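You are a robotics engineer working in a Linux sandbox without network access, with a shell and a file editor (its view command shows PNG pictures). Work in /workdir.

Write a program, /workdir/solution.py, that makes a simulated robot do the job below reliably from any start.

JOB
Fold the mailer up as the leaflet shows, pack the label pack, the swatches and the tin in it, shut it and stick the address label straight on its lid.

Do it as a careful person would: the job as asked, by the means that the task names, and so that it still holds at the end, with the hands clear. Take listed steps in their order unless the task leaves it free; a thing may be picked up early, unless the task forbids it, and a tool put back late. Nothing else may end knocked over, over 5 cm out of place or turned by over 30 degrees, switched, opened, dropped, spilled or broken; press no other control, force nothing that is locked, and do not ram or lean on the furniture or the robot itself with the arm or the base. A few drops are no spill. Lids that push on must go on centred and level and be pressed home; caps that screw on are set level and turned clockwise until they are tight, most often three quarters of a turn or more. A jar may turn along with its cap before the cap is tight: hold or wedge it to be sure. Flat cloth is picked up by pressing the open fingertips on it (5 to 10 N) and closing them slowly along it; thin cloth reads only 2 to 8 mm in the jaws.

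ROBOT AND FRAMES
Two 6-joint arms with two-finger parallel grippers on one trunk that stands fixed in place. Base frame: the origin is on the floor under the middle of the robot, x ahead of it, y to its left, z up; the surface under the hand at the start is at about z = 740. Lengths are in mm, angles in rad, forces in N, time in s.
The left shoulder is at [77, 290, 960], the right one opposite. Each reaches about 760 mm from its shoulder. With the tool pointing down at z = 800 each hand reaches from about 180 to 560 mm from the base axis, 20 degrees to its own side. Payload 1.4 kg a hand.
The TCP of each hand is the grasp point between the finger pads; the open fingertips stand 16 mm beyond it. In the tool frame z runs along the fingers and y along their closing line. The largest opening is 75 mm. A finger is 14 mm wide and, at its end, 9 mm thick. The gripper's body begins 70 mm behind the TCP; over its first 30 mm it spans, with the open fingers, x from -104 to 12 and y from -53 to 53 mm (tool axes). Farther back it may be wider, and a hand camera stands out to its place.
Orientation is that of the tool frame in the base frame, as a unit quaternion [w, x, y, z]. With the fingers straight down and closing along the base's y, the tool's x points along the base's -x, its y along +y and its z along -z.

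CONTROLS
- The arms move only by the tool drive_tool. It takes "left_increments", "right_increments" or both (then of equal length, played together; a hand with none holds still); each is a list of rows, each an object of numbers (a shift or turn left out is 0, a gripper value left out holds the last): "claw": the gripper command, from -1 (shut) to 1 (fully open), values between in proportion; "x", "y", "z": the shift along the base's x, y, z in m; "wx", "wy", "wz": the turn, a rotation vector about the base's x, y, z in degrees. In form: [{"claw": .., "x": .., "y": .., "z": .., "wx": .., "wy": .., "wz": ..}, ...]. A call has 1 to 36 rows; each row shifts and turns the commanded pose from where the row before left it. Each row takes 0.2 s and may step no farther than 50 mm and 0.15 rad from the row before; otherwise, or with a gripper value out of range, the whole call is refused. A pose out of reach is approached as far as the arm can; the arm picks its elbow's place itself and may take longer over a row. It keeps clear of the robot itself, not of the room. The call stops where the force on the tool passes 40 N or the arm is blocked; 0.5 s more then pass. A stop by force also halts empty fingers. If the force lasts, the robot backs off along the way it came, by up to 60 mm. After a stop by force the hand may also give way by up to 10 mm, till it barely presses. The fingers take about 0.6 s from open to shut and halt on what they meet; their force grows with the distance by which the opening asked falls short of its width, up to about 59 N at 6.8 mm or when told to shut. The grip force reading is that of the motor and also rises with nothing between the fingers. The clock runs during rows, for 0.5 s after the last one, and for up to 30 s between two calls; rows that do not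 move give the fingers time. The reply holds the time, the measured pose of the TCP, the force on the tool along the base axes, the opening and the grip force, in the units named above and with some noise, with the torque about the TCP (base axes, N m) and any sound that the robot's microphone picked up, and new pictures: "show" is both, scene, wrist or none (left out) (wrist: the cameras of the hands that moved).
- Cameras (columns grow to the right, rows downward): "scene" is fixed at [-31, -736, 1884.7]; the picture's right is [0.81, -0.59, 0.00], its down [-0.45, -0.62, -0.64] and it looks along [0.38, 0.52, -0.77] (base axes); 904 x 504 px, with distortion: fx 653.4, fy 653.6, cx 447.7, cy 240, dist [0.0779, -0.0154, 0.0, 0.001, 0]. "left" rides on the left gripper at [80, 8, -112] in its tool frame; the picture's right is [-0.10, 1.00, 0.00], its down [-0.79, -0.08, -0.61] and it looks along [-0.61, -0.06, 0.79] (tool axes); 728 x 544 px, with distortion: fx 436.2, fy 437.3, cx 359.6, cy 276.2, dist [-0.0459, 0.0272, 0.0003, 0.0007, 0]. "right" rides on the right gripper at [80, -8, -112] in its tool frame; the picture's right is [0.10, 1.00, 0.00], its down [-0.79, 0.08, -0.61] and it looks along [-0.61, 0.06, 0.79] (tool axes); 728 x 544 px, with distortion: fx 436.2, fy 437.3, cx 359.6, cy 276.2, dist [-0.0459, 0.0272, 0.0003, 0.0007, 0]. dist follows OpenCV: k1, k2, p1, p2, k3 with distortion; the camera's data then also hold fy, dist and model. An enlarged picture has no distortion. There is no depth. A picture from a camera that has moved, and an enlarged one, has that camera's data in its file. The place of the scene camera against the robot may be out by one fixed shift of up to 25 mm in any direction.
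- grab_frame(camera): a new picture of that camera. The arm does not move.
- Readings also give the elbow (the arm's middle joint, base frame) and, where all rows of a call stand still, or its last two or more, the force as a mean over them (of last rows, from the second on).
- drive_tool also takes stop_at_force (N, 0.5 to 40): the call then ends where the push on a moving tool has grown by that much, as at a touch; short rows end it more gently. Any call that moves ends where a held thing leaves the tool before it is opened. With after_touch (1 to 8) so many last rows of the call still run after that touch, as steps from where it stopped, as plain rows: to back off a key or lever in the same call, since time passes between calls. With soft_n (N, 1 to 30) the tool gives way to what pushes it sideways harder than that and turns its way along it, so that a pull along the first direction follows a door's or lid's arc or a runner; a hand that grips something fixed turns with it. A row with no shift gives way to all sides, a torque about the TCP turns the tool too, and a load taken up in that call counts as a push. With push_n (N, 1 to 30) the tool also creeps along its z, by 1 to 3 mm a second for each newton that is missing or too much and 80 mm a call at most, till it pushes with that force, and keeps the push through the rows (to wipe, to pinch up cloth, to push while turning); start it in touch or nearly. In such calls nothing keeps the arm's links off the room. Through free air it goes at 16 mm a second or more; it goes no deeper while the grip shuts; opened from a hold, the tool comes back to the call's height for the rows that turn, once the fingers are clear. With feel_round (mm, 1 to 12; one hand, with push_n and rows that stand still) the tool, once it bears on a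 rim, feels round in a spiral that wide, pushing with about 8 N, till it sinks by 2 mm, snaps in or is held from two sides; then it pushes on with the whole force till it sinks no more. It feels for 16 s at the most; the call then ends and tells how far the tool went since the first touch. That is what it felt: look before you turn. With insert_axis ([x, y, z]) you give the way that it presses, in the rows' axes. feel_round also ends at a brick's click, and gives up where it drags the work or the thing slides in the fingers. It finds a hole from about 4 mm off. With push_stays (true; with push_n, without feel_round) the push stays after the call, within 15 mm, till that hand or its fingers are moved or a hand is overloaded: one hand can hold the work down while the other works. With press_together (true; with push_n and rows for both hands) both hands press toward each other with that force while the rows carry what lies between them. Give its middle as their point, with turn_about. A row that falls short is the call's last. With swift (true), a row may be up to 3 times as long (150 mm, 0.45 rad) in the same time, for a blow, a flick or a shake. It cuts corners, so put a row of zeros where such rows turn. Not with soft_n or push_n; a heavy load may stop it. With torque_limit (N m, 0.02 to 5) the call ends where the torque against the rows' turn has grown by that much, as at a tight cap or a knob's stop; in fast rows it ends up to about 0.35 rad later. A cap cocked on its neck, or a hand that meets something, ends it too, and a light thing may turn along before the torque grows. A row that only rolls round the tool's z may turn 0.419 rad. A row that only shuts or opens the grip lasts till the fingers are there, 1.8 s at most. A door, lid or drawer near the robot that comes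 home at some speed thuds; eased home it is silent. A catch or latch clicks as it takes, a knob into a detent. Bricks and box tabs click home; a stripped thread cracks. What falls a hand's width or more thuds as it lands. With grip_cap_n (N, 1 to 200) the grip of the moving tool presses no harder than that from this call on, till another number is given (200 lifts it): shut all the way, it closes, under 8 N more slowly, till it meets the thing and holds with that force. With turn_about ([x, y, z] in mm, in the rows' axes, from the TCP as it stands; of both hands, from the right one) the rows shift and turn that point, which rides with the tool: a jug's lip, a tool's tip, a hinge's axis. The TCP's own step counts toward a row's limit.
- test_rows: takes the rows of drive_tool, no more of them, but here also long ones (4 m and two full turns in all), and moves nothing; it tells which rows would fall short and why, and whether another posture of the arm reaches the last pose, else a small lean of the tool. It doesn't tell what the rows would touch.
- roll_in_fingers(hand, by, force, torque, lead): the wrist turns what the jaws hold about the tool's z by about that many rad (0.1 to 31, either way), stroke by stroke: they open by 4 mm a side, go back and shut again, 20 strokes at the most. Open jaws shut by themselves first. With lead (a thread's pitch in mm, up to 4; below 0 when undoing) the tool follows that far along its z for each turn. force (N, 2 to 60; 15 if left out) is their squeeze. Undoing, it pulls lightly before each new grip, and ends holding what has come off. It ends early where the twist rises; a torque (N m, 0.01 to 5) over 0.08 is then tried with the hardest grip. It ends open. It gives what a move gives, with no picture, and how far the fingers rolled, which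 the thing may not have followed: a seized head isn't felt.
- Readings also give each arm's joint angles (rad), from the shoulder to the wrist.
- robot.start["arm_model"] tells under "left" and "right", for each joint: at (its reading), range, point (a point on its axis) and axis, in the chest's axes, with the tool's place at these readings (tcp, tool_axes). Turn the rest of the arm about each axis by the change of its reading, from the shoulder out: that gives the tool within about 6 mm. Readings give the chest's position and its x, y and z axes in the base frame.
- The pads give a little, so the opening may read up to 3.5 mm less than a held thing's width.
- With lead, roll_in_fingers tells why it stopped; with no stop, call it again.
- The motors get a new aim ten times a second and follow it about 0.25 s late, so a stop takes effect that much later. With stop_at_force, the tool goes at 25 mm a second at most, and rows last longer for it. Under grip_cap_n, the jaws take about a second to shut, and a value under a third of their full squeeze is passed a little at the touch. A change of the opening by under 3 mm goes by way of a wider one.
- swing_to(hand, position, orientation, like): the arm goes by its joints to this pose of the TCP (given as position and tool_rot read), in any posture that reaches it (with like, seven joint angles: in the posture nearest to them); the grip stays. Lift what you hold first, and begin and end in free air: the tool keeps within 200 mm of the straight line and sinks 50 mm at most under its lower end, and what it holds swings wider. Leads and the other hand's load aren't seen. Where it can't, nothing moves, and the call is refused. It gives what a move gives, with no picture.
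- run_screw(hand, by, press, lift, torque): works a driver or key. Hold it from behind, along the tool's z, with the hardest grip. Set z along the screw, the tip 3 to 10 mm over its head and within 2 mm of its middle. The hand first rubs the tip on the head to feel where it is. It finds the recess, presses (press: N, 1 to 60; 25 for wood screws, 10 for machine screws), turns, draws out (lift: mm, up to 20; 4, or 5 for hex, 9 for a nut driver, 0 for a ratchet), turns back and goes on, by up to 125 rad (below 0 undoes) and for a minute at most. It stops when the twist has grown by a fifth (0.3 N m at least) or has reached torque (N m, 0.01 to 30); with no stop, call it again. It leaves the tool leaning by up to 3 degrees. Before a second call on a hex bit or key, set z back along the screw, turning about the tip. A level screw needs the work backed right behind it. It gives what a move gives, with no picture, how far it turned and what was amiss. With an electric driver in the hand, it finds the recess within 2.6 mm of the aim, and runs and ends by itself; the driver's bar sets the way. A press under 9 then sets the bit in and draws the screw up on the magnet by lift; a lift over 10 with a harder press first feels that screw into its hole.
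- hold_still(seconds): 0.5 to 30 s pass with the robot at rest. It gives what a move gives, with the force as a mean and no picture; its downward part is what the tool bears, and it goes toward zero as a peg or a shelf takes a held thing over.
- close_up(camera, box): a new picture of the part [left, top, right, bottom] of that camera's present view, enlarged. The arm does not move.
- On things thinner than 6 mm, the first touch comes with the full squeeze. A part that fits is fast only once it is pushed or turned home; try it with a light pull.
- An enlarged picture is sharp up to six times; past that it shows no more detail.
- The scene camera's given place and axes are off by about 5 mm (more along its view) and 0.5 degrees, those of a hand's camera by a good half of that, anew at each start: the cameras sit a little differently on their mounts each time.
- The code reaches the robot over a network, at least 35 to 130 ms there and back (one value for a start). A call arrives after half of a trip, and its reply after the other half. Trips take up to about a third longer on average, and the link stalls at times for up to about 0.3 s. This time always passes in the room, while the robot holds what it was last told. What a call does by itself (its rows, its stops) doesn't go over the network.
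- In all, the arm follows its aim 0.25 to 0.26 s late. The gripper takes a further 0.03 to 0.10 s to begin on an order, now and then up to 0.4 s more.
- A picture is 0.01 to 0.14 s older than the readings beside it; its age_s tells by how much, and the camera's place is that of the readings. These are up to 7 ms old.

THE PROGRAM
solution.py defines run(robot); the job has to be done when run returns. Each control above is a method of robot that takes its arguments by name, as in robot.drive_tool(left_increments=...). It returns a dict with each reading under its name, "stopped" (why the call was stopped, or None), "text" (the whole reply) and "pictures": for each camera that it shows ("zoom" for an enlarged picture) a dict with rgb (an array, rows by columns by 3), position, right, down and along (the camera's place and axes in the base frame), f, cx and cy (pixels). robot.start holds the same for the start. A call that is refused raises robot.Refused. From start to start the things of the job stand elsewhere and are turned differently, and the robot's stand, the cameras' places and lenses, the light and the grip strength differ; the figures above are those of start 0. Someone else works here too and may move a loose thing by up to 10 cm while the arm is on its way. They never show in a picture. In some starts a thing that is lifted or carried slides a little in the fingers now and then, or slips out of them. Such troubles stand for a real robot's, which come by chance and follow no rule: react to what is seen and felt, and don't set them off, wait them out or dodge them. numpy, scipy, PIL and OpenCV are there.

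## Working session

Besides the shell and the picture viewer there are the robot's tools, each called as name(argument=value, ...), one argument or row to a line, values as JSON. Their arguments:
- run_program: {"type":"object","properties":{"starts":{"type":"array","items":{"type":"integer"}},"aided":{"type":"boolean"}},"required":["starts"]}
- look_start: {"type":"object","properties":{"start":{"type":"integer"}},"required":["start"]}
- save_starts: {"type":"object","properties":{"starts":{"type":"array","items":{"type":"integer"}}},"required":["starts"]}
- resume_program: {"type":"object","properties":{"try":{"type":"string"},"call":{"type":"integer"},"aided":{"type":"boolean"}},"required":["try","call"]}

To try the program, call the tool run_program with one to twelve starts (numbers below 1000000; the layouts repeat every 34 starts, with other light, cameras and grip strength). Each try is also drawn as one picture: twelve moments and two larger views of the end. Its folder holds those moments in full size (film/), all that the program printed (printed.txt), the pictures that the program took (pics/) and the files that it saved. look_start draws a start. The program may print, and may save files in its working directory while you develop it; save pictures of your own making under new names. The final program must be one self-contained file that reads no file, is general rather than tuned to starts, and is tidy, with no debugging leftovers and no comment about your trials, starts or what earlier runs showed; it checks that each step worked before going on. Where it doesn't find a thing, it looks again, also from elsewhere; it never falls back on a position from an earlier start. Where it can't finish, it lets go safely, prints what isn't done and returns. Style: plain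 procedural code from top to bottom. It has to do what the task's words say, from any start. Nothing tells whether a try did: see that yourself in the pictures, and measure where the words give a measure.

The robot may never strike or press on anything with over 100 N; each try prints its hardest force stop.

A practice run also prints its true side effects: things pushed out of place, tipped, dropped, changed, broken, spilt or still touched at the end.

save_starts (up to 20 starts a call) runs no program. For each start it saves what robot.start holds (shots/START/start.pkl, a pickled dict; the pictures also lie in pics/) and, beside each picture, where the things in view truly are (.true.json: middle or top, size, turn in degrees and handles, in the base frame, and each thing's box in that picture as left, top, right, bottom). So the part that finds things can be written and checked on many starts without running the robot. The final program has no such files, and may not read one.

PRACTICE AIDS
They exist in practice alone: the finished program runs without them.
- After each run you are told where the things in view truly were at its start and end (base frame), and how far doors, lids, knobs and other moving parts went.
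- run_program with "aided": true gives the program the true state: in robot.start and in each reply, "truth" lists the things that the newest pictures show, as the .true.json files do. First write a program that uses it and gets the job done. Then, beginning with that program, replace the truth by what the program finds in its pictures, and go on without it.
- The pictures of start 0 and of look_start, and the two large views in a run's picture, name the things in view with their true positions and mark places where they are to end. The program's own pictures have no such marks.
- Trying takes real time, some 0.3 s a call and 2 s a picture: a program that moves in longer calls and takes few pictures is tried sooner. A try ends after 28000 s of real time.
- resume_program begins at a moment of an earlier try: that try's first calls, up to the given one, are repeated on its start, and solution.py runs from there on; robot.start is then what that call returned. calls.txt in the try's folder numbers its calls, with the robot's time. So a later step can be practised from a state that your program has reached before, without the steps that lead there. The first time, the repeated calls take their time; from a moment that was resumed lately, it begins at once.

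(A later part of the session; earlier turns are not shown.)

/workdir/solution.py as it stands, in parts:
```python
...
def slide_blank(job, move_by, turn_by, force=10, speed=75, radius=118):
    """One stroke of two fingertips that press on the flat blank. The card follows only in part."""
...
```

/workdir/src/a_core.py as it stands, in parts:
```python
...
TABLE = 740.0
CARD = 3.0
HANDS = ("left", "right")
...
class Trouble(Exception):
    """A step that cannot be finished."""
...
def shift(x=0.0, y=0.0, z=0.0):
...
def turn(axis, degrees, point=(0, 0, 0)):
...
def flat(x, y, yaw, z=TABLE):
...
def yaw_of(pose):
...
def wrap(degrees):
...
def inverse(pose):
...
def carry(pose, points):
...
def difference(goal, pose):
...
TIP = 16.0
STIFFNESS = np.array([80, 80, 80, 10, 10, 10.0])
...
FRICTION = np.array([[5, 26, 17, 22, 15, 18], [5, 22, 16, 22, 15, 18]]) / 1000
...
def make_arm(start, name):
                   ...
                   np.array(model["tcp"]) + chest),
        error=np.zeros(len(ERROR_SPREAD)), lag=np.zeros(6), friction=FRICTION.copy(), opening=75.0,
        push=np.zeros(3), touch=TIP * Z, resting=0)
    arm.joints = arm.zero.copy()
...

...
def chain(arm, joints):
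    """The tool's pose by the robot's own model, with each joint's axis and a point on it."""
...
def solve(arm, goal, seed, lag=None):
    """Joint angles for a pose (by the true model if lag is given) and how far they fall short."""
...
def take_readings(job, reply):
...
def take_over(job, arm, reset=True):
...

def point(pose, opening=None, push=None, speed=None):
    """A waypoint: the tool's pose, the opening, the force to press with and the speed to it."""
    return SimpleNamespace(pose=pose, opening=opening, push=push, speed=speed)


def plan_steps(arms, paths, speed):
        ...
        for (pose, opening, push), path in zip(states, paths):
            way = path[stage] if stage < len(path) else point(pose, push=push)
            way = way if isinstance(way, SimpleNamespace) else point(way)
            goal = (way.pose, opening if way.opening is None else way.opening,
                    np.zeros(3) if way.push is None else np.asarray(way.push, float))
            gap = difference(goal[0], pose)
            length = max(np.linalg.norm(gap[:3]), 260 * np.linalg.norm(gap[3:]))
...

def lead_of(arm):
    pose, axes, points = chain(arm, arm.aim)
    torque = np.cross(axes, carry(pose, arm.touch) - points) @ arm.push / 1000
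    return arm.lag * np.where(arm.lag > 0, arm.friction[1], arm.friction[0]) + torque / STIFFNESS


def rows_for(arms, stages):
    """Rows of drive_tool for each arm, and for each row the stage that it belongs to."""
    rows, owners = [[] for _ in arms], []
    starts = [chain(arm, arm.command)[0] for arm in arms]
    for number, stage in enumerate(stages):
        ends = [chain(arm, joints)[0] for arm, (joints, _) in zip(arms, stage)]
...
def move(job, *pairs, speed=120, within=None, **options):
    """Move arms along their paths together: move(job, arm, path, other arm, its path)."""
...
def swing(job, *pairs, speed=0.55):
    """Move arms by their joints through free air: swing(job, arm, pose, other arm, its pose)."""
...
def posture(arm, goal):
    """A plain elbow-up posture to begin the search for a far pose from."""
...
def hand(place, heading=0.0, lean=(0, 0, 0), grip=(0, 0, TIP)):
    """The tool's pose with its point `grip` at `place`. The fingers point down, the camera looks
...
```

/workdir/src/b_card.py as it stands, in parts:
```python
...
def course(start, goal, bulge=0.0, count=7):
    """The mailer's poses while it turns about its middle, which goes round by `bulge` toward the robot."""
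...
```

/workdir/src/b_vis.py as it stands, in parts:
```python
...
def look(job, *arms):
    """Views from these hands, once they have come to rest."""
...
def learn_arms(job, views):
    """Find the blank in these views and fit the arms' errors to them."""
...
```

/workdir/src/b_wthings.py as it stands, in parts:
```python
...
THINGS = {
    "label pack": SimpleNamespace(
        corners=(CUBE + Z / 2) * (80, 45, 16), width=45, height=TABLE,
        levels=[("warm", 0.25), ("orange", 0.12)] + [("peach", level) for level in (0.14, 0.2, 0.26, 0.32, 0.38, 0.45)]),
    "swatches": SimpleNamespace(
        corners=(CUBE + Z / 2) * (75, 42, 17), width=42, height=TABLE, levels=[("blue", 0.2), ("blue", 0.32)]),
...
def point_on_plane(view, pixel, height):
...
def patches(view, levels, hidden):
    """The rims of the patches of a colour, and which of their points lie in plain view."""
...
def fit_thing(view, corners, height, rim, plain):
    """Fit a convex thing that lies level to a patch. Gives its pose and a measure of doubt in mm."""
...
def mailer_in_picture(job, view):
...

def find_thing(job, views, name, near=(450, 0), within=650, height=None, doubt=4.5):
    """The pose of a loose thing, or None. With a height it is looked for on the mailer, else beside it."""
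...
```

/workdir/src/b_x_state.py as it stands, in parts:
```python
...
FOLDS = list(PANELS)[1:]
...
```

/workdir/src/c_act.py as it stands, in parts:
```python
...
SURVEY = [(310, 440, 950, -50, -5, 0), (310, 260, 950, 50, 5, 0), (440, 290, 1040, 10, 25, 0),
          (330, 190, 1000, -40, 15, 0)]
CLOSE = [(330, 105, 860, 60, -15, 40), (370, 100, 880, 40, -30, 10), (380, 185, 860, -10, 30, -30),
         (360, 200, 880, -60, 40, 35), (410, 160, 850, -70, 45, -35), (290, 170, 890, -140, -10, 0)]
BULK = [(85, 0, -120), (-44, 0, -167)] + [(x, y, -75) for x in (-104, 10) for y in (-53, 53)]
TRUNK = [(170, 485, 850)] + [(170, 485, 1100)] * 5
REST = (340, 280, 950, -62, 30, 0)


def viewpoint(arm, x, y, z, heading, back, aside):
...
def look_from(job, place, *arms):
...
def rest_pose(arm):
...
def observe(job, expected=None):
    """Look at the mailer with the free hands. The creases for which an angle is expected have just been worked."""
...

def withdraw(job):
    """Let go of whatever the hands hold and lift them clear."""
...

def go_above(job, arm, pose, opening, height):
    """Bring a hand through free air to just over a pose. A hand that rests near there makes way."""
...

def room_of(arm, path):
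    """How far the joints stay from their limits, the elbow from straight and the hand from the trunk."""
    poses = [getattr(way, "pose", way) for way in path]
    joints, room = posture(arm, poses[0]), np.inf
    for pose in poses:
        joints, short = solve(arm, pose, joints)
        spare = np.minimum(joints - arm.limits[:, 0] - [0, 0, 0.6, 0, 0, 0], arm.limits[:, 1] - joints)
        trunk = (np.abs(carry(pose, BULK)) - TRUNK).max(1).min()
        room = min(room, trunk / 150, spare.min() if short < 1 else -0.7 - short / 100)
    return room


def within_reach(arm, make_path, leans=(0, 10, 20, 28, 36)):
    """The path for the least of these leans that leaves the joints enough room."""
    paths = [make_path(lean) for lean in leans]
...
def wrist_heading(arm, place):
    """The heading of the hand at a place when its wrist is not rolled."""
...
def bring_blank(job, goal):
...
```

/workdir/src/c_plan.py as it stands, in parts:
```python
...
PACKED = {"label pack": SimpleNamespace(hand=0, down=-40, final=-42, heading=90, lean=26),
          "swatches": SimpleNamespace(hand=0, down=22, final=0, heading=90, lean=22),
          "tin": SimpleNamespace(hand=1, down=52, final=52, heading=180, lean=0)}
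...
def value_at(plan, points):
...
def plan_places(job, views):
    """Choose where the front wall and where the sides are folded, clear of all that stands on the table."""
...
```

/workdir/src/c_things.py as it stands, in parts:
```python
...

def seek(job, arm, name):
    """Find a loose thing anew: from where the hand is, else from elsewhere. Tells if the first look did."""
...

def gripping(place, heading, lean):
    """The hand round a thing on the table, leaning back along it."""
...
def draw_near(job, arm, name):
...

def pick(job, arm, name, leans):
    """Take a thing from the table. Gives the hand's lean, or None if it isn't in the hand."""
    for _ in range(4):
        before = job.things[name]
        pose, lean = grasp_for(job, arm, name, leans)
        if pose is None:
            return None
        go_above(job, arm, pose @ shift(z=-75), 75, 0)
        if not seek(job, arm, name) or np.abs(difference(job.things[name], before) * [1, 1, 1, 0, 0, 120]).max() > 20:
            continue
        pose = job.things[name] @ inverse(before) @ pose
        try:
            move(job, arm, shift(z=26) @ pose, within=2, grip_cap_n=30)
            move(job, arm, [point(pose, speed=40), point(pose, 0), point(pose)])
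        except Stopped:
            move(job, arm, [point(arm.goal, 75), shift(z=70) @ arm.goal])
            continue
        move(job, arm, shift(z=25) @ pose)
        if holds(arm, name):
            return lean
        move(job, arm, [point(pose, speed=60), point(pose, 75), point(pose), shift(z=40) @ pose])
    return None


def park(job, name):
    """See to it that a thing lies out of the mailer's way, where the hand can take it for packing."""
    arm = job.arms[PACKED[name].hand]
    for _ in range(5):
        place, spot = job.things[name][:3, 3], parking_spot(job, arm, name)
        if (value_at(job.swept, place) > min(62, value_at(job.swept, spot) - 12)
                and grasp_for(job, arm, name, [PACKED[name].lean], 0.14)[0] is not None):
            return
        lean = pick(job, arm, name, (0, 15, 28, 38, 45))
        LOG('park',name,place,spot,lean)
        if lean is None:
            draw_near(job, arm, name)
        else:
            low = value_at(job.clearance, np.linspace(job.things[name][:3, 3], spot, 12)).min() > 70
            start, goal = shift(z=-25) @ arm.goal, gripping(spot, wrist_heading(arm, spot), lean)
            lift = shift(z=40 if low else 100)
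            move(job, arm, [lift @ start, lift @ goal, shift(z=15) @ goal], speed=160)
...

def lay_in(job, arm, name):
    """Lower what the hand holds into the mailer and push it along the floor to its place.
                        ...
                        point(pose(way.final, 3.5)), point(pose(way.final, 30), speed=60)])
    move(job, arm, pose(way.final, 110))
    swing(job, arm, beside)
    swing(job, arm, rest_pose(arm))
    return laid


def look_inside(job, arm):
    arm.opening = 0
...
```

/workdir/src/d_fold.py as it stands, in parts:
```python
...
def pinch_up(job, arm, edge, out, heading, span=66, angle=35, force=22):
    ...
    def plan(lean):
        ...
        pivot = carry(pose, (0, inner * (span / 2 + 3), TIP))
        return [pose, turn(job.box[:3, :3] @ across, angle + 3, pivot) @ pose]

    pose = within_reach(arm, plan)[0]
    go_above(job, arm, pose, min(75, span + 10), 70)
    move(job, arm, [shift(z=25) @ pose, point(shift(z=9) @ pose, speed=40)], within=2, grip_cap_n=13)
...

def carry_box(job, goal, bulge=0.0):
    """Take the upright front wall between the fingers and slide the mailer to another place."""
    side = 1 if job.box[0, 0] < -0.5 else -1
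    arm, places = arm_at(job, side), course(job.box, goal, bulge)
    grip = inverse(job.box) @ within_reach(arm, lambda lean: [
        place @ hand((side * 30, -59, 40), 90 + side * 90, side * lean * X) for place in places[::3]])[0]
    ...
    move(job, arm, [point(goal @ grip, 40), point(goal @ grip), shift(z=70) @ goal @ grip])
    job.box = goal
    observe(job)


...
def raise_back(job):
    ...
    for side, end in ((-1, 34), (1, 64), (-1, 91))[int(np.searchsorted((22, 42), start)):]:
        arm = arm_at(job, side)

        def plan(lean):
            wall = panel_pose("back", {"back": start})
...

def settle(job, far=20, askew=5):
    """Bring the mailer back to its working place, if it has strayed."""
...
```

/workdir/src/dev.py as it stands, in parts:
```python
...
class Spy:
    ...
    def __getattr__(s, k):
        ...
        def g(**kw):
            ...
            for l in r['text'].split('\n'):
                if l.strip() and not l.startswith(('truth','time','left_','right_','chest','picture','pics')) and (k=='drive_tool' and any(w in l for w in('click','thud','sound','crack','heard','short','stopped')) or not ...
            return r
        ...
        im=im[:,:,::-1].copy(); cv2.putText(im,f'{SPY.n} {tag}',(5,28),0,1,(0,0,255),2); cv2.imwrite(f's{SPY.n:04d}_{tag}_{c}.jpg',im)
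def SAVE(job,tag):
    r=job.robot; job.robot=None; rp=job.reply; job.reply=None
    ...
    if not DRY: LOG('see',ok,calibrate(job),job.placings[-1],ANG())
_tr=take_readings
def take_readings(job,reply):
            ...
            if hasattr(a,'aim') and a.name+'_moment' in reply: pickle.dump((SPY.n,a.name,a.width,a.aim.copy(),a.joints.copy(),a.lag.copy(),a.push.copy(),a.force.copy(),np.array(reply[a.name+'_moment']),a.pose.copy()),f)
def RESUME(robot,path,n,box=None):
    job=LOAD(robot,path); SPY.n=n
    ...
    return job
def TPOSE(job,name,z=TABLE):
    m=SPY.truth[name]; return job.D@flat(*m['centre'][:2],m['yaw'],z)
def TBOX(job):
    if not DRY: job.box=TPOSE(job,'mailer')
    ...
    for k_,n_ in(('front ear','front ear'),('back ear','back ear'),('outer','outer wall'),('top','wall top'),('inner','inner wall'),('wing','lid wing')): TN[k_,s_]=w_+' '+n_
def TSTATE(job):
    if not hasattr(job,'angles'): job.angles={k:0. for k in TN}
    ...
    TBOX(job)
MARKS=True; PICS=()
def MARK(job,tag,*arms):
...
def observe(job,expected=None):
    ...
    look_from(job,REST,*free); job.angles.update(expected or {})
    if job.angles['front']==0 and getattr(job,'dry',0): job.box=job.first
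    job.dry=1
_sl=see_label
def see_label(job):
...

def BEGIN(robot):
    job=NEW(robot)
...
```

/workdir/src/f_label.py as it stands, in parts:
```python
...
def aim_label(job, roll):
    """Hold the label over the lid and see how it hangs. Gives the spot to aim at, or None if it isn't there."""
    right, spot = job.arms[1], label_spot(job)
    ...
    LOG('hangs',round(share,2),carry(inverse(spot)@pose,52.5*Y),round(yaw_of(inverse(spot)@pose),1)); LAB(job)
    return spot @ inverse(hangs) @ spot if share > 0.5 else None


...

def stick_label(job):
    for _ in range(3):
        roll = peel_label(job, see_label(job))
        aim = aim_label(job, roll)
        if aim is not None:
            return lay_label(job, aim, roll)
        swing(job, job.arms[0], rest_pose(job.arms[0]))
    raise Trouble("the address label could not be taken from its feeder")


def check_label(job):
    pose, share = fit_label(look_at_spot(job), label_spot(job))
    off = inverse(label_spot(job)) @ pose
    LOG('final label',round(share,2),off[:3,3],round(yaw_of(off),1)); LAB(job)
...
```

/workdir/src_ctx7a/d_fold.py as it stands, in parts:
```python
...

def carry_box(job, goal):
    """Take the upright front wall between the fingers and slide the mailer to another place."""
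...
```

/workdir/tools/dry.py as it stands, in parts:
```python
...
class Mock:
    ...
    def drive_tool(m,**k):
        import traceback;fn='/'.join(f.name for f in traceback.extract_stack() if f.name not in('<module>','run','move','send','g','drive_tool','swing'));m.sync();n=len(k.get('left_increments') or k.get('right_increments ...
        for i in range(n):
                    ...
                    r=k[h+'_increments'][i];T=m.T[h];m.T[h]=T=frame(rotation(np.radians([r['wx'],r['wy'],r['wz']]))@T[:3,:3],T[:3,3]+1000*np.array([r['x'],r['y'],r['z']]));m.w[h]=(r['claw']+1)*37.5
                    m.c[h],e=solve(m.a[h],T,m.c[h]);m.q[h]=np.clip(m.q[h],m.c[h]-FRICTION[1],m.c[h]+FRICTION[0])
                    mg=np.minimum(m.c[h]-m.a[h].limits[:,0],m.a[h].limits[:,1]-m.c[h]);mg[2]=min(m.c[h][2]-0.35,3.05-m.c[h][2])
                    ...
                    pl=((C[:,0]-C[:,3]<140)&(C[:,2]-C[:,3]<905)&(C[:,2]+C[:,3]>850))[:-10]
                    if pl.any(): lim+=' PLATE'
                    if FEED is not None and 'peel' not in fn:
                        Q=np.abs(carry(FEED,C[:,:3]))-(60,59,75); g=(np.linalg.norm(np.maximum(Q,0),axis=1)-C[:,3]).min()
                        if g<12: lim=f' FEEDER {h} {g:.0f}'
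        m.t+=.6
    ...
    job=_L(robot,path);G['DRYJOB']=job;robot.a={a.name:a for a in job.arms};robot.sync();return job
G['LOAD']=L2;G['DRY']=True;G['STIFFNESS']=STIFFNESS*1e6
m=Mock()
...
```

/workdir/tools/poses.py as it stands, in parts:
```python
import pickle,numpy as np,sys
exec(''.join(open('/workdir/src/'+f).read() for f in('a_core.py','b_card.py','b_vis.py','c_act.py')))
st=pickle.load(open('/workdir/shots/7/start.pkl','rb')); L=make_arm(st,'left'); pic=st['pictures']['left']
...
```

```bash
cd /workdir && cat src/b_x_state.py
```

```text
# ---------------------------------------------------------------- how the mailer stands

FOLDS = list(PANELS)[1:]


def describe_panel(name):
    """Points round a panel with their directions, the crease that each lies on, and the panel's sides."""
    panel = PANELS[name]
    panel.rim, panel.along = edge_points([panel.outline], CARD / 2, 5)
    panel.joins = np.full(len(panel.rim), -1)
    for number, fold in enumerate(FOLDS):
        other = PANELS[fold]
        if name in (fold, other.parent):
            panel.joins[np.abs(panel.rim @ other.out - other.crease) < 0.1] = number
    hull = cv2.convexHull(panel.outline.astype(np.float32))[:, 0]
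    outward = (np.roll(hull, -1, 0) - hull)[:, ::-1] * (1, -1)
    panel.sides = np.c_[outward, -(outward * hull).sum(1)].T


def panel_poses(box, angles):
    poses = {"base": box}
    for name in FOLDS:
        poses[name] = poses[PANELS[name].parent] @ fold_of(name, angles[name])
    return poses


def silhouette(view, poses, shrink=1):
    mask = np.zeros(np.array(view.hidden.shape) // shrink, np.uint8)
    corners = [carry(poses[name], np.insert(panel.outline, 2, CARD / 2, 1)) for name, panel in PANELS.items()]
    pixels = np.round((project(view.picture, view.camera, np.vstack(corners)) + 0.5) * 16 / shrink - 8).astype(np.int32)
    for polygon in np.split(pixels, np.cumsum([len(own) for own in corners])[:-1]):
        cv2.fillPoly(mask, [polygon], 1, shift=4)
    return mask


def overlap(views, box, angles):
    """The area of card in the pictures that the mailer would cover, less the other area that it would."""
    poses = panel_poses(box, angles)
    return sum(np.vdot(silhouette(view, poses, 4), view.card) for view in views)


def edges_in_sight(view, poses, angles):
    """The points on the panels' rims that a camera sees, their directions and their panels' numbers."""
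    eye, parts = view.camera[:3, 3], []
    sharp = np.array([abs(angles[name]) > 40 for name in FOLDS] + [True])
    for number, (name, panel) in enumerate(PANELS.items()):
        facing = np.sign(carry(inverse(poses[name]), eye)[2])
        shown = sharp[panel.joins]
        points = panel.rim + facing * CARD / 2 * Z + np.cross(panel.along, Z) * (panel.joins >= 0)[:, None]
        parts.append((carry(poses[name], points[shown]), facing * panel.along[shown] @ poses[name][:3, :3].T,
                      np.full(shown.sum(), number)))
    points, directions, owners = (np.concatenate(part) for part in zip(*parts))
    free = carry(inverse(view.camera), points)[:, 2] > 30
    for number, (name, panel) in enumerate(PANELS.items()):
        start, ends = (carry(inverse(poses[name]), places) - CARD / 2 * Z for places in (eye, points))
        hits = start + (ends - start) * (start[2] / (start[2] - ends[:, 2] + 1e-9))[:, None]
        free &= ~((start[2] * ends[:, 2] < 0) & (owners != number)
                  & (hits[:, :2] @ panel.sides[:2] + panel.sides[2] < 0).all(1))
    return points[free], directions[free], owners[free]


def match_edges(view, poses, angles, reach):
    """The rim points in sight, and how far from each the picture shows an edge. Against the table
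    the card is the yellower side; against other card it is lighter or darker."""
    points, directions, owners = edges_in_sight(view, poses, angles)
    pixels = project(view.picture, view.camera, points)
    misses = []
    for score in (view.score, view.shade, -view.shade):
        found, normals, good, visible = find_edges(view, score, view.camera, points, directions, reach, 14)
        misses.append(np.where(good, ((found - pixels) * normals).sum(1), np.inf))
    inside = sample(silhouette(view, poses), (pixels + 5 * normals)[:, None], 0)[:, 0] > 0
    misses = np.where(inside, np.where(np.abs(misses[2]) + 1.5 < np.abs(misses[1]), misses[2], misses[1]), misses[0])
    return points[visible], normals[visible], owners[visible], misses[visible]


def agreement(views, box, angles):
    poses = panel_poses(box, angles)
    misses = np.concatenate([match_edges(view, poses, angles, 3)[3] for view in views])
    return np.sum(1 / (1 + (misses / 2.5) ** 2) - 0.45) + overlap(views, box, angles) / 2


def search_pose(views, box, angles, steps):
    """Shift and turn the mailer in ever smaller steps for as long as it covers more of the card."""
    best = overlap(views, box, angles)
    for step in steps:
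        for _ in range(8):
            trials = [box @ change for size in (-step, step) for change in (
                shift(x=size), shift(y=size), turn(Z, size / 2.5), turn(Z, size / 2.5, 120 * Y))]
            scores = [overlap(views, trial, angles) for trial in trials]
            if max(scores) <= best:
                break
            box, best = trials[int(np.argmax(scores))], max(scores)
    return box


def refine(views, box, angles, spreads, reaches):
    """Fit the pose and the angles to the edges. Gives them, and the share of the rims that was found."""
    moved_by = np.array([[fold in lineage(name) for fold in FOLDS] for name in PANELS])
    spread = np.r_[20, 20, 1.5, 0.015, 0.015, 0.2, np.radians([spreads.get(name, 1.5) for name in FOLDS])]
    change, share = np.zeros(len(spread)), 0.0
    for reach in reaches:
        pose = box @ frame(rotation(change[3:6]), change[:3])
        now = {name: angles[name] + np.degrees(step) for name, step in zip(FOLDS, change[6:])}
        poses = panel_poses(pose, now)
        axes = np.array([*pose[:3, :3].T] + [poses[name][:3, :3] @ np.cross(PANELS[name].out, Z) for name in FOLDS])
        hinges = np.array([pose[:3, 3]] * 3 + [carry(poses[name], PANELS[name].out * PANELS[name].crease + Z * CARD / 2)
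                                               for name in FOLDS])
        slopes, misses = [], []
        for view in views:
            points, normals, owners, miss = match_edges(view, poses, now, reach)
            pixels = project(view.picture, view.camera, points)
            pull = np.stack([((project(view.picture, view.camera, points + axis) - pixels) * normals).sum(1)
                             for axis in (X, Y, Z)], 1)
            turns = (np.cross(axes, points[:, None] - hinges) * pull[:, None]).sum(2)
            slopes.append(np.c_[pull @ pose[:3, :3], turns[:, :3], turns[:, 3:] * moved_by[owners]])
            misses.append(miss)
        slope, miss = np.vstack(slopes), np.concatenate(misses)
        share = np.sum(np.abs(miss) < 1.5) / max(len(miss), 60)
        slope, miss, step = slope[np.isfinite(miss)], miss[np.isfinite(miss)], np.zeros(len(spread))
        for _ in range(4):
            trust = 0.15 / (1 + (3 * (miss - slope @ step) / reach) ** 2) ** 2
            step = np.linalg.solve(slope.T @ (slope * trust[:, None]) + np.diag(spread ** -2.0),
                                   slope.T @ (trust * miss) - change / spread ** 2)
        change += step
    pose = box @ frame(rotation(change[3:6]), change[:3])
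    return (flat(*pose[:2, 3], yaw_of(pose)),
            {name: angles[name] + np.degrees(step) for name, step in zip(FOLDS, change[6:])}, share)


def lineage(name):
    return [name] + lineage(PANELS[name].parent) if name else []


def fit_from(views, box, angles, changed):
    angles, spreads = dict(angles), dict.fromkeys(changed, 15.0)

    def scan(measure, step):
        for name in sorted(changed, key=FOLDS.index):
            trials = np.r_[angles[name], np.arange(-60 if "front ear" in name else -10, 125, step)]
            angles[name] = max(trials, key=lambda angle: measure(views, box, {**angles, name: angle}) - abs(angle - trials[0]) / 15)

    for steps in ((32, 16, 8), (8, 4, 2)):
        box = search_pose(views, box, angles, steps)
        scan(overlap, 5)
    box, angles, _ = refine(views, box, angles, spreads, (14, 10, 7, 5, 4))
    scan(agreement, 4)
    return refine(views, box, angles, spreads, (6, 4, 3, 3))


def fit_mailer(views, box, angles, expected):
    """The mailer's pose and angles from these views, and how well they fit.
    The creases for which an angle is expected may stand anyhow."""
    for view in views:
        view.score = card_score(view)
        view.shade = np.where(view.hidden, np.nan, cv2.GaussianBlur(view.picture["rgb"][..., 1] * 1.0, (0, 0), 0.7))
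        card = np.where(view.hidden, 0, np.sign(view.tints["warm"] - 0.22))
        view.card = cv2.resize(card, None, fx=0.25, fy=0.25, interpolation=cv2.INTER_AREA)
    fits = [fit_from(views, box, {**angles, **expected}, expected)]
    if any(min(abs(fits[0][1][name] - angle), abs(angles[name] - angle)) > 15 for name, angle in expected.items()):
        fits.append(fit_from(views, box, angles, expected))
    return max(fits, key=lambda fit: agreement(views, *fit[:2]))


for panel_name in PANELS:
    describe_panel(panel_name)
```

```bash
cd /workdir && cat > tools/moved.py <<'E'
"""moved.py RUN..: jumps of the loose things between pictures"""
import pickle,sys,glob,numpy as np
for run in sorted(sum((glob.glob(f'/workdir/runs/{a}*') for a in sys.argv[1:]),[])):
    try: f=open(run+'/views.pkl','rb')
    except OSError: continue
    last={}; o=''
    try:
        while 1:
            r=pickle.load(f)
            for n in('label pack','swatches','tin','mailer','label feeder'):
                if n in r['seen']:
                    c=np.array(r['truth'][n]['centre'][:2])
                    if n in last and np.linalg.norm(c-last[n][1])>(8 if n!='mailer' or r['n']<70 else 999): o+=f" {n[:2] if n!='label feeder' else 'FEEDER'}{last[n][0]}-{r['n']}:{np.linalg.norm(c-last[n][1]):.0f}"
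                    last[n]=(r['n'],c)
    except EOFError: print(run[14:],o)
E
python3 tools/moved.py 079 080 081 088 089 091; grep -E "^\[4(8[5-9]|9[0-9]) |^\[5[0-2][0-9] " runs/091_start4/log.txt | cut -c1-150; python3 -W ignore tools/rc.py 091_start4 486 500 l
```

```text
079_start30 
080_start10 
080_start12 
080_start13 
080_start22 
080_start4 
081_start22  la49-60:156 sw63-73:59 ti76-86:44
088_start12  la49-60:184 sw63-72:80 sw502-522:332 ti522-544:476 la479-545:309
088_start30  la49-58:90
088_start4  sw49-59:30 la476-487:79 la490-507:468 sw507-529:419 ti529-551:286 la552-564:108 sw552-564:130
091_start30  la49-58:80 sw61-72:185
[485 830s] ==> (382,-1,-90) sh0.79
[494 841s]    ~ heard: thud
[495 842s]    ~ stopped in row 3 (left hand): the held thing left the tool; the commanded pose is now the measured one
[526 881s] in  l:tip[-42.7  -2.3  12.8] err[-0.7  0.7  1.7] F[ 1.9 -0.2  0. ] w44 F=90 B=84 lfe~90 lbe=90 lO=90 lP=83 lI=96 lW~-1 rfe~90 rbe~90 rO=90 
486 l tip[-426   67   68] push[0 0 0] F[ 2 -2  0] w75.0
487 l tip[-428   70   69] push[0 0 0] F[ 1 -3  0] w75.0
489 l tip[-428  101   27] push[0 0 0] F[ 1 -3  0] w75.0
490 l tip[-429  104   29] push[0 0 0] F[ 1 -1 -1] w75.0
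491 l tip[-427  105   31] push[0 0 0] F[-1  0 -2] w75.0
492 l tip[-427  105    7] push[0 0 0] F[-1  1  1] w52.0
493 l tip[-426  103   25] push[0 0 0] F[ 0  0 -2] w43.9
494 l tip[-428  108  107] push[0 0 0] F[ 0  0 -2] w44.4
495 l tip[-400   99  110] push[0 0 0] F[-3 -2  0] w14.4
496 l tip[-403   99  110] push[0 0 0] F[0 0 0] w0.5
497 l tip[-403   99  110] push[0 0 0] F[ 0 -1  0] w0.5
498 l tip[-170  -48  108] push[0 0 0] F[1 1 0] w0.5
499 l tip[-45  -6  77] push[0 0 0] F[0 1 2] w0.5
500 l tip[-39  -3  75] push[0 0 0] F[-2 -1  0] w0.5
```

```bash
cd /workdir && cp -r src src_ctx12a && cd src && cat > g_main.py <<'E'


# ---------------------------------------------------------------- the job

def survey(job):
    """Find the blank, the things and the free room, and learn the arms' errors on the way."""
    for arm in job.arms:
        take_over(job, arm)
    missing = "the blank"
    for change in ELSEWHERE:
        views = [view for place in SURVEY + CLOSE + [REST] for view in look_from(job, np.add(place, change), *job.arms)]
        if learn_arms(job, views):
            found = {name: find_thing(job, views, name) for name in THINGS}
            job.things.update({name: pose for name, pose in found.items() if pose is not None})
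            missing = " and ".join(f"the {name}" for name in THINGS if name not in job.things)
            if not missing:
                break
    else:
        raise Trouble(f"{missing} could not be found")
    label = job.things["address label"]
    if label[:2, 1] @ (label[:2, 3] - job.arms[1].points[0][:2]) < 0:
        job.things["address label"] = label @ turn(Z, 180)
    plan_places(job, views)


def fold_mailer(job):
    """Raise the front wall, turn it toward the robot, fold the ears in and lock the side walls over them."""
    for name in PACKED:
        park(job, name)
    observe(job)
    job.place = job.first
    bring_blank(job, job.first)
    fold(job, "front", 17.5, pinch_front, tries=8)
    fold(job, "front", 70, lay_front)
    if job.angles["front"] < 84:
        attempt(job, lay_front)
    job.place = job.second
    attempt(job, carry_box, job.second, job.bulge, far=np.inf, askew=np.inf)
    for side in (1, -1):
        fold(job, ("inner", side), 17, pinch_side, side, tries=8)
    for side in (1, -1):
        fold(job, ("back ear", side), 19, pinch_back_ear, side, tries=8)
        fold(job, ("back ear", side), 78, lay_back_ear, side)
    for side in (1, -1):
        fold(job, ("front ear", side), 75, fold_front_ear, side)
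    for side in (1, -1):
        work(job, "lock a side wall", lambda: side in job.locked, fold_side, side, far=12, askew=4)


def pack_things(job):
    job.place = flat(np.clip(job.edge + 64, 385, 405), 0, -90)
    for name in PACKED:
        work(job, f"pack the {name}", lambda: name in job.packed, pack, name, tries=5, far=15, askew=4)


def is_shut(job):
    return job.angles["back"] + job.angles["lid"] > 172 and job.angles["tuck"] > 65


def shut_lid(job):
    exact = dict(far=12, askew=3)
    fold(job, "tuck", 68, fold_tuck, **exact)
    work(job, "crease the wings", lambda: min(job.angles["wing", -1], job.angles["wing", 1]) > 20,
         crease_wings, **exact)
    fold(job, "lid", 25, lower_wings, **exact)
    work(job, "shut the lid", lambda: is_shut(job), push_lid, far=np.inf, askew=np.inf)


def label_lid(job):
    job.place = flat(430, -10, -74)
    work(job, "lay the address label on the lid", lambda: job.labelled, stick_label, far=25, askew=6)
    attempt(job, rub_label, far=60, askew=15)
    check_label(job)
    observe(job, {"lid": job.angles["lid"]})
    if not is_shut(job):
        raise Trouble("the lid has come up again")


def run(robot):
    job = SimpleNamespace(robot=robot, arms=[make_arm(robot.start, name) for name in HANDS],
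                          angles=dict.fromkeys(FOLDS, 0.0), things={}, clicks=0, locked=[], packed=[], labelled=False)
    take_readings(job, robot.start)
    steps = {"find the things": survey, "fold the mailer": fold_mailer, "pack it": pack_things,
             "shut it": shut_lid, "stick the address label on": label_lid}
    for task, step in list(steps.items()):
        try:
            step(job)
        except (Trouble, robot.Refused) as trouble:
            print(f"Giving up: {trouble}. Not done: {', '.join(steps)}.")
            withdraw(job)
            return
        del steps[task]
    print("The mailer is folded, packed, shut and labelled.")
E
python3 - <<'E'
exec(open('/workdir/tools/ed.py').read())
# --- reach with push
cut('c_act.py','def room_of(arm, path):','def within_reach(','''def room_of(arm, path):
    """How far the joints stay from their limits, the elbow from straight and the hand from the trunk."""
    ways = [as_point(way) for way in path]
    joints, room = posture(arm, ways[0].pose), np.inf
    for way in ways:
        joints, short = solve(arm, way.pose, joints)
        spare = np.minimum(joints - arm.limits[:, 0] - [0, 0, 0.6, 0, 0, 0], arm.limits[:, 1] - joints)
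        commanded = chain(arm, joints + strain(arm, joints, way.push))[0]
        trunk = (np.abs(carry(commanded, BULK)) - TRUNK).max(1).min()
        room = min(room, trunk / 150, spare.min() if short < 1 else -0.7 - short / 100)
    return room


''')
sub('c_act.py','REST = (340, 280, 950, -62, 30, 0)\n','REST = (340, 280, 950, -62, 30, 0)\nELSEWHERE = [(0, 0, 0, 0, 0, 0), (35, 15, 20, 15, 0, 0), (0, 30, 45, -15, 0, 0)]\n')
sub('a_core.py','''def point(pose, opening=None, push=None, speed=None):
    """A waypoint: the tool's pose, the opening, the force to press with and the speed to it."""
    return SimpleNamespace(pose=pose, opening=opening, push=push, speed=speed)
''','''def point(pose, opening=None, push=(0, 0, 0), speed=None):
    """A waypoint: the tool's pose, the opening, the force to press with and the speed to it."""
    return SimpleNamespace(pose=pose, opening=opening, push=np.asarray(push, float), speed=speed)


def as_point(way):
    return way if isinstance(way, SimpleNamespace) else point(way)
''')
sub('a_core.py','''            way = path[stage] if stage < len(path) else point(pose, push=push)
            way = way if isinstance(way, SimpleNamespace) else point(way)
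            goal = (way.pose, opening if way.opening is None else way.opening,
                    np.zeros(3) if way.push is None else np.asarray(way.push, float))
''','''            way = as_point(path[stage]) if stage < len(path) else point(pose, push=push)
            goal = (way.pose, opening if way.opening is None else way.opening, way.push)
''')
cut('a_core.py','def lead_of(arm):','def rows_for(','''def lead_of(arm):
    return arm.lag * np.where(arm.lag > 0, FRICTION[1], FRICTION[0]) + strain(arm, arm.aim, arm.push)


def strain(arm, joints, push):
    """How far the command must lie beyond the joints for the hand to press with this force."""
    pose, axes, points = chain(arm, joints)
    return np.cross(axes, carry(pose, arm.touch) - points) @ push / 1000 / STIFFNESS


''')
sub('a_core.py','arm.friction[1], arm.friction[0])','FRICTION[1], FRICTION[0])')
sub('a_core.py','''lag=np.zeros(6), friction=FRICTION.copy(), opening=75.0,
        push=np.zeros(3), touch=TIP * Z, resting=0)''','''lag=np.zeros(6), opening=75.0,
        push=np.zeros(3), touch=TIP * Z, resting=0, taken_from=None)''')
sub('d_fold.py','''        return [pose, turn(job.box[:3, :3] @ across, angle + 3, pivot) @ pose]

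    pose = within_reach(arm, plan)[0]
''','''        return [point(way, push=-force * Z) for way in (pose, turn(job.box[:3, :3] @ across, angle + 3, pivot) @ pose)]

    pose = within_reach(arm, plan, (0, 10, 14, 20, 28, 36))[0].pose
''')
E
grep -n "friction" *.py | grep -v "^x\|^e[12]" | cut -c1-140
```

```text
a_core.py:223:    """Commands that lead each joint by its friction, and by the torque for the wanted push."""
dev.py:49:    for a in job.arms: a.__dict__.setdefault('touch',TIP*Z); a.resting=0; a.error=np.r_[a.error,np.zeros(len(ERROR_SPREAD)-len(a.e
```

```bash
cd /workdir/src && python3 - <<'E'
exec(open('/workdir/tools/ed.py').read())
# --- things
cut('c_things.py','def seek(job, arm, name):','def gripping(','''def note_thing(job, name, pose):
    """Keep a thing's new pose, turned no farther from the last one than its shape asks."""
    before = yaw_of(job.things[name])
    turned = 0 if name == "tin" else (yaw_of(pose) - before + 90) % 180 - 90
    job.things[name] = flat(*pose[:2, 3], before + turned, pose[2, 3])


def seek(job, arm, name):
    """Look for a loose thing from where the hand is, else from elsewhere. Tells if it was found."""
    near = job.things[name][:3, 3]
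    for place in [None, REST] + SURVEY:
        views = look_from(job, place, arm) if place else look(job, arm)
        for on_mailer in (False, True):
            pose = find_thing(job, views, name, near, 450 if place else 130, on_mailer)
            if pose is not None:
                note_thing(job, name, pose)
                return True
    return False


''')
cut('c_things.py','def pick(job, arm, name, leans):','def lay_in(','''def pick(job, arm, name, leans):
    """Take a thing from the table. Gives the hand's lean, or None if the thing is out of reach."""
    for _ in range(4):
        before = job.things[name]
        pose, lean = grasp_for(job, arm, name, leans)
        if pose is None:
            return None
        go_above(job, arm, pose @ shift(z=-75), 75, 0)
        if not seek(job, arm, name):
            raise Trouble(f"the {name} is nowhere to be seen")
        if (not np.allclose(arm.goal, pose @ shift(z=-75))
                or np.abs(difference(job.things[name], before) * [1, 1, 1, 0, 0, 120]).max() > 20):
            continue
        pose = shift(z=before[2, 3] - job.things[name][2, 3]) @ job.things[name] @ inverse(before) @ pose
        move(job, arm, shift(z=26) @ pose, within=2, grip_cap_n=30)
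        move(job, arm, [point(pose, speed=40), point(pose, 0), point(pose)])
        move(job, arm, shift(z=25) @ pose)
        if holds(arm, name):
            arm.taken_from = pose
            return lean
        move(job, arm, [point(pose, speed=60), point(pose, 75), point(pose), shift(z=40) @ pose])
    raise Trouble(f"the {name} could not be gripped")


def is_parked(job, name):
    """Whether a thing lies out of the mailer's way, where the hand can take it for packing."""
    arm = job.arms[PACKED[name].hand]
    here, best = (value_at(job.swept, place) for place in (job.things[name][:3, 3], parking_spot(job, arm, name)))
    return here > min(62, best - 12) and grasp_for(job, arm, name, [PACKED[name].lean], 0.14)[0] is not None


def park(job, name):
    arm = job.arms[PACKED[name].hand]
    lean = pick(job, arm, name, (0, 15, 28, 38, 45))
    spot = parking_spot(job, arm, name)
    LOG('park',name,job.things[name][:2,3],spot[:2],lean)
    if lean is None:
        draw_near(job, arm, name)
    else:
        low = value_at(job.clearance, np.linspace(job.things[name][:3, 3], spot, 12)).min() > 70
        goal, lift = gripping(spot, wrist_heading(arm, spot), lean), shift(z=40 if low else 100)
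        move(job, arm, [lift @ arm.taken_from, lift @ goal], speed=160)
        set_down(job, arm, goal)
        job.things[name] = flat(*spot[:2], wrist_heading(arm, spot))
    seek(job, arm, name)


''')
s=open('c_things.py').read(); s=s[:s.index('def look_inside(')]+'''def look_inside(job, arm, name):
    """Look for a thing in the open mailer. Tells if it was found."""
    arm.opening = 0
    swing(job, arm, job.box @ hand((-arm.side * 45, -14, 135), 90 - arm.side * 90, -10 * Y))
    pose = find_thing(job, look(job, arm), name, job.box[:3, 3], 100, True, 13)
    LOG('inside',name,None if pose is None else (carry(inverse(job.box),pose[:3,3])[:2],round(yaw_of(inverse(job.box)@pose))))
    swing(job, arm, rest_pose(arm))
    if pose is not None:
        note_thing(job, name, pose)
    return pose is not None


def pack(job, name):
    """Lay a thing in the mailer. If it can be seen nowhere afterward, the fingers' word counts."""
    arm = job.arms[PACKED[name].hand]
    if not is_parked(job, name) or pick(job, arm, name, [PACKED[name].lean]) is None:
        return park(job, name)
    inside = lay_in(job, arm, name)
    if look_inside(job, arm, name) or seek(job, arm, name):
        inside = np.all(np.abs(carry(inverse(job.box), job.things[name][:3, 3])[:2]) < (88, 56))
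    if inside:
        job.packed.append(name)
'''
open('c_things.py','w').write(s)
sub('c_things.py','''    move(job, arm, pose(way.final, 110))
    swing(job, arm, beside)
    swing(job, arm, rest_pose(arm))
    return laid''','''    arm.taken_from = None
    move(job, arm, pose(way.final, 110))
    return laid''')
cut('b_wthings.py','def find_thing(','# ------','''def find_thing(job, views, name, near=(450, 0), within=650, on_mailer=False, doubt=4.5):
    """The pose of a loose thing beside the mailer or on it, or None."""
    thing, found = THINGS[name], [(doubt, None)]
    height = thing.height + CARD * on_mailer
    for view in views:
        hidden = view.hidden if on_mailer else view.hidden | mailer_in_picture(job, view)
        for rim, plain in patches(view, thing.levels, hidden):
            place = point_on_plane(view, rim.mean(0), height)
            if np.linalg.norm(place[:2] - np.asarray(near)[:2]) < within and place[0] < 790:
                found.append(fit_thing(view, thing.corners, height, rim, plain)[::-1])
    return min(found, key=lambda fit: fit[0])[1]


''')
cut('c_act.py','def withdraw(job):','def go_above(','''def set_down(job, arm, goal):
    move(job, arm, [shift(z=15) @ goal, point(shift(z=1) @ goal, speed=35), point(goal, 75), point(goal),
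                    shift(z=25) @ goal, goal @ shift(z=-75)])
    arm.taken_from = None


def put_back(job, arm):
    """Bring a carried thing back to where it lay."""
    move(job, arm, shift(z=max(0, TABLE + 125 - arm.goal[2, 3])) @ arm.goal)
    swing(job, arm, shift(z=105) @ arm.taken_from)
    set_down(job, arm, arm.taken_from)


def withdraw(job):
    """Set down or let go of whatever the hands hold, and lift them clear."""
    for arm in job.arms:
        take_over(job, arm)
    for arm in job.arms:
        for back in (35, 0):
            try:
                if arm.taken_from is not None and arm.width > 30:
                    put_back(job, arm)
                elif arm.goal[2, 3] < TABLE + 190:
                    away = arm.goal @ shift(z=-back)
                    move(job, arm, [point(arm.goal, min(75, arm.width + 18)), point(arm.goal), shift(z=10) @ away,
                                    shift(z=80) @ away], grip_cap_n=200)
                break
            except (Trouble, job.robot.Refused):
                take_over(job, arm)
        arm.taken_from = None


''')
# --- attempt
sub('d_fold.py','def carry_box(job, goal, bulge=0.0):','def carry_box(job, goal):')
sub('d_fold.py','''    arm, places = arm_at(job, side), course(job.box, goal, bulge)
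''','''    arm = arm_at(job, side)
    places = course(job.box, goal, job.bulge * abs(wrap(yaw_of(goal) - yaw_of(job.box))) / 90)
''')
sub('d_fold.py','''    job.box = goal
    observe(job)
''','''    job.box = goal
''')
s=open('d_fold.py').read(); s=s[:s.index('def settle(')].rstrip()+'\n'; open('d_fold.py','w').write(s)
sub('g_main.py','''def survey(job):''','''def is_shut(job):
    return job.angles["back"] + job.angles["lid"] > 172 and job.angles["tuck"] > 65


def is_loose(job, name):
    """Whether a crease can still move: a locked side wall holds its ears, and by them the front and back."""
    if name in ("front", "back"):
        return not job.locked
    return name in ("lid", "tuck") or name[0] == "wing" or name[1] not in job.locked


def settle(job, far, askew):
    """Bring the mailer to its working place, if it is farther off than this."""
    for _ in range(3):
        if (np.linalg.norm(job.box[:2, 3] - job.place[:2, 3]) < far
                and abs(wrap(yaw_of(job.box) - yaw_of(job.place))) < askew):
            return
        if is_shut(job):
            shift_shut_box(job, job.place)
            observe(job, {"lid": job.angles["lid"]})
        elif job.angles["front"] > 70 and job.angles["lid"] < 25:
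            carry_box(job, job.place)
            observe(job)
        elif job.angles["front"] < 30:
            bring_blank(job, job.place)


def attempt(job, step, *details, far=20, askew=5):
    """Try a step, then look at the mailer. A step gives the angles that it should have left creases at."""
    try:
        if not any(arm.push.any() for arm in job.arms):
            settle(job, far, askew)
        observe(job, step(job, *details))
    except Trouble as trouble:
        print(f"Trouble: {trouble}.")
        LOG('TROUBLE',step.__name__,details,str(trouble)[:110])
        withdraw(job)
        observe(job, {name: job.angles[name] for name in FOLDS if is_loose(job, name)})


def work(job, task, is_done, step, *details, tries=3, **limits):
    """Repeat a step till it is done."""
    for _ in range(tries):
        if not is_done():
            attempt(job, step, *details, **limits)
    if not is_done():
        raise Trouble(f"could not {task}")


def fold(job, crease, least, step, *details, **options):
    """Repeat a step till a crease stands at this angle or beyond."""
    name = crease if isinstance(crease, str) else f"{HANDS[crease[1] > 0]} {crease[0]}"
    work(job, f"fold the {name} flap", lambda: job.angles[crease] > least, step, *details, **options)


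def survey(job):''')
sub('g_main.py','''def is_shut(job):
    return job.angles["back"] + job.angles["lid"] > 172 and job.angles["tuck"] > 65


def shut_lid''','def shut_lid')
sub('g_main.py','''    for name in PACKED:
        park(job, name)
    observe(job)
    job.place = job.first
    bring_blank(job, job.first)
''','''    job.place = job.first
    observe(job)
    for name in PACKED:
        work(job, f"move the {name} out of the way", lambda: is_parked(job, name), park, name,
             tries=5, far=np.inf, askew=np.inf)
''')
sub('g_main.py','''    attempt(job, carry_box, job.second, job.bulge, far=np.inf, askew=np.inf)
''','')
sub('g_main.py','push_lid, far=np.inf, askew=np.inf)','push_lid)')
sub('g_main.py','pack, name, tries=5,','pack, name, tries=6,')
# --- label
cut('f_label.py','def stick_label(job):','def check_label(','''def stick_label(job):
    roll = peel_label(job, see_label(job))
    lay_label(job, aim_label(job, roll), roll)
    job.labelled = True
    return {"lid": job.angles["lid"]}


def rub_label(job):
    smooth_label(job, -25)
    return {"lid": job.angles["lid"]}


''')
sub('f_label.py',''' Gives the spot to aim at, or None if it isn't there.''',''' Gives the spot to aim at.''')
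sub('f_label.py','''    return spot @ inverse(hangs) @ spot if share > 0.5 else None
''','''    if share < 0.4:
        raise Trouble("the address label is not in the hand")
    return spot @ inverse(hangs) @ spot
''')
sub('g_main.py','stick_label, far=25, askew=6)','stick_label)')
sub('g_main.py','rub_label, far=60, askew=15)','rub_label, far=np.inf, askew=np.inf)')
E
grep -n "job.first\|job.second" g_main.py
```

```text
83:    job.place = job.first
92:    job.place = job.second
```

```bash
cd /workdir/src && mkdir -p old && mv x[0-9]*.py e1.py e2.py kin0.py vis0.py z_wrap.py old/ && cp dev.py old/dev.py && python3 - <<'E'
s=open('dev.py').read()
def cut(a,b,new=''):
    global s
    i=s.index(a); j=s.index(b,i); s=s[:i]+new+s[j:]
cut('def SAVE(job,tag):','_tr=take_readings')
cut('def RESUME(','def TPOSE(')
cut('def TBOX(','TN={')
cut('def TSTATE(','MARKS=True')
s=s[:s.index('def BEGIN(robot):')]+'''def DUMP(job,tag):
    pickle.dump({k:v for k,v in job.__dict__.items() if k not in('robot','reply','sightings')},open(tag+'.pkl','wb'))
_survey=survey
def survey(job):
    job.scene=job.robot.start['pictures']['scene']
    if DRY:
        for a in job.arms: take_over(job,a)
        j=pickle.load(open(os.environ['JOB'],'rb')); job.__dict__.update({k:v for k,v in j.items() if k not in('arms','angles')}); job.D=np.eye(4); return
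    pickle.dump(dict(job.robot.start),open('start.pkl','wb'))
    _survey(job); m=SPY.truth.get('mailer'); job.D=job.box@inverse(flat(*m['centre'][:2],m['yaw'])) if m else np.eye(4)
    LOG('survey',len(job.sightings),'edge',job.edge,'first',job.first[:2,3],round(yaw_of(job.first)),job.bulge,'second',job.second[:2,3],round(yaw_of(job.second)),
        [round(float(np.linalg.norm((TPOSE(job,n)-job.things[n])[:2,3]))) for n in THINGS if n in SPY.truth])
    DUMP(job,'job')
_seek=seek
def seek(job,arm,name):
    global TAG
    TAG='seek '+name; r=True if DRY else _seek(job,arm,name); TAG=''
    if not r: LOG('SEEK FAILED',name)
    return r
_li=look_inside
def look_inside(job,arm,name):
    global TAG
    TAG='inside '+name; r=_li(job,arm,name); TAG=''
    if DRY: job.things[name]=job.box; return True
    if name in SPY.truth: LOG('   truly',carry(inverse(TPOSE(job,'mailer')),TPOSE(job,name,SPY.truth[name]['centre'][2])[:3,3]))
    return r
_ho=holds
def holds(arm,name): return True if DRY else _ho(arm,name)
_ls=lock_side
def lock_side(job,side): return _ls(job,side) or DRY
_run=run
def run(robot):
    import traceback
    global SPY,MARKS,print
    SPY=Spy(robot); MARKS=not DRY and 'truth' in robot.start
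    try: _run(SPY)
    except Exception as e:
        LOG('EXC',repr(e)[:200],[(f.name,f.line[:50]) for f in traceback.extract_tb(e.__traceback__)[-3:]])
        if DRY: raise
    if not DRY: SPY.grab_frame(camera='scene'); LOG('END',ANG())
_print=print
def print(*a,**k):
    if k: return _print(*a,**k)
    if not a[0].startswith('Trouble'): LOG('SAID',*a)
'''
s=s.replace("if job.angles['front']==0 and getattr(job,'dry',0): job.box=job.first\n    job.dry=1","if job.angles['front']==0 and getattr(job,'dry',0): job.box=job.first")
s=s.replace("_sl=see_label","_sb=slide_blank\ndef slide_blank(job,*a,**k): job.dry=1; _sb(job,*a,**k)\n_sl=see_label")
s=s.replace("any(w in l for w in('click','thud','sound','crack','heard','short','stopped'))","any(w in l for w in('thud','crack','short','stopped')) and not('held thing' in l and 'z' in l[:0])").replace(" or not s.known(l))"," or not s.known(l) and s.n>60)")
open('dev.py','w').write(s)
E
cd /workdir; cat > mk <<'E'
#!/bin/bash
# ./mk = dev build, ./mk final = the program alone
cd /workdir; python3 - "$1" <<'P'
import sys,glob,re
s=''.join(open(f).read().strip('\n')+'\n\n\n' for f in sorted(glob.glob('src/[a-w]_*.py'))).rstrip()+'\n'
if sys.argv[1]=='final': s=''.join(l for l in s.splitlines(True) if not re.match(r'\s*(LOG|MARK|CHECK|LAB)\(',l))
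else: s+=open('src/dev.py').read()
open('solution.py','w').write(s)
P
E
sed -i '/^_L=G/d;/^def L2/d;/job=_L(robot/d' tools/dry.py; sed -i "s/^G\['LOAD'\]=L2;//" tools/dry.py; sed -i "s/not in('<module>','run','move','send','g','drive_tool','swing')/not in('<module>','run','move','send','g','drive_tool','swing','work','attempt','fold')/" tools/dry.py
python3 - <<'E'
s=open('/workdir/tools/dry.py').read()
s=s.replace("                    if pl.any(): lim+=' PLATE'\n","                    if pl.any(): lim+=' PLATE'\n                    tr=(np.abs(carry(chain(m.a[h],m.c[h])[0],BULK))-TRUNK).max(1).min()\n                    if tr<16: lim=f' TRUNK {h} {tr:.0f}'\n")
s=s.replace("G['STIFFNESS']=STIFFNESS*1e6","G['HARD']=1")
s=s.replace("m.c[h],e=solve(m.a[h],T,m.c[h]);m.q[h]=np.clip(m.q[h],m.c[h]-FRICTION[1],m.c[h]+FRICTION[0])","m.c[h],e=solve(m.a[h],T,m.c[h]);m.q[h]=np.clip(m.q[h],m.c[h]-FRICTION[1],m.c[h]+FRICTION[0])")
s=s.replace("G['HARD']=1","G['STIFFNESS']=STIFFNESS*float(os.environ.get('HARD',1e6))")
open('/workdir/tools/dry.py','w').write(s)
E
./mk && time ./dr 30 22
```

```text
# 30
[191 291s] !! fold_mailer/fold_front_ear/go_above hands 101  table 96 TRUNK right 14
[192 294s] !! fold_mailer/fold_front_ear hands 77  table 46 TRUNK right 11
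[247 382s] !! fold_mailer/fold_side/roll_side/approach_edge hands 267  table 48 FEEDER right 11
[248 384s] !! fold_mailer/fold_side/roll_side hands 84  table 49 FEEDER right 9
# 22
real	1m48.481s
user	3m2.970s
sys	0m22.894s
```

```bash
cd /workdir && tail -3 /tmp/dry30/log.txt /tmp/dry22/log.txt | cut -c1-200; grep -c TROUBLE /tmp/dry*/log.txt; cat > ov <<'E'
#!/usr/bin/env python3
"""ov RUN [all]: one-screen overview of the runs' logs"""
import sys,glob,re,collections
for d in sorted(glob.glob(f'/workdir/runs/{sys.argv[1]}*'),key=lambda d:int(d.split('start')[-1])):
    L=open(d+'/log.txt').read().split('\n'); s=int(d.split('start')[-1]); print('##',s,f'(layout {s%34})'); held=0
    for l in L:
        if 'held thing' in l: held+=1; continue
        if '~ stopped' in l or 'stops so far' in l or 'out of reach' in l and 'short by' not in l or 'times; it has' in l or '~ heard: click' in l: continue
        if re.search('survey|TROUBLE|EXC|SAID|SEEK|thud|crack|short by|final label|slide stopped| END|inside.*None',l) or len(sys.argv)>2 and re.search(sys.argv[2],l):
            l=l.replace('the arm was stopped: ','').replace('the force on the tool passed its limit at ','').replace('out of reach, approached as far as the arm can','')
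            if ' END' in l: l=re.sub(r' [lr][fb]e.\S+| [lr][OI].\S+','',l)
            print('  ',l[:150].replace('  ',' '))
    g=[l for l in L if 'label-goal' in l]
    if g: print('   ',g[-1].split(']',1)[1].strip())
E
chmod +x ov
```

```text
/tmp/dry/log.txt:0
/tmp/dry22/log.txt:0
/tmp/dry30/log.txt:0tail: option used in invalid context -- 3
```

```bash
cd /workdir && for n in 30 22; do tail -n 2 /tmp/dry$n/log.txt | cut -c1-200; done
```

```text
[479 720s] SAID The mailer is folded, packed, shut and labelled.
[479 720s] SAID time 720
[489 729s] SAID The mailer is folded, packed, shut and labelled.
[489 729s] SAID time 729
```

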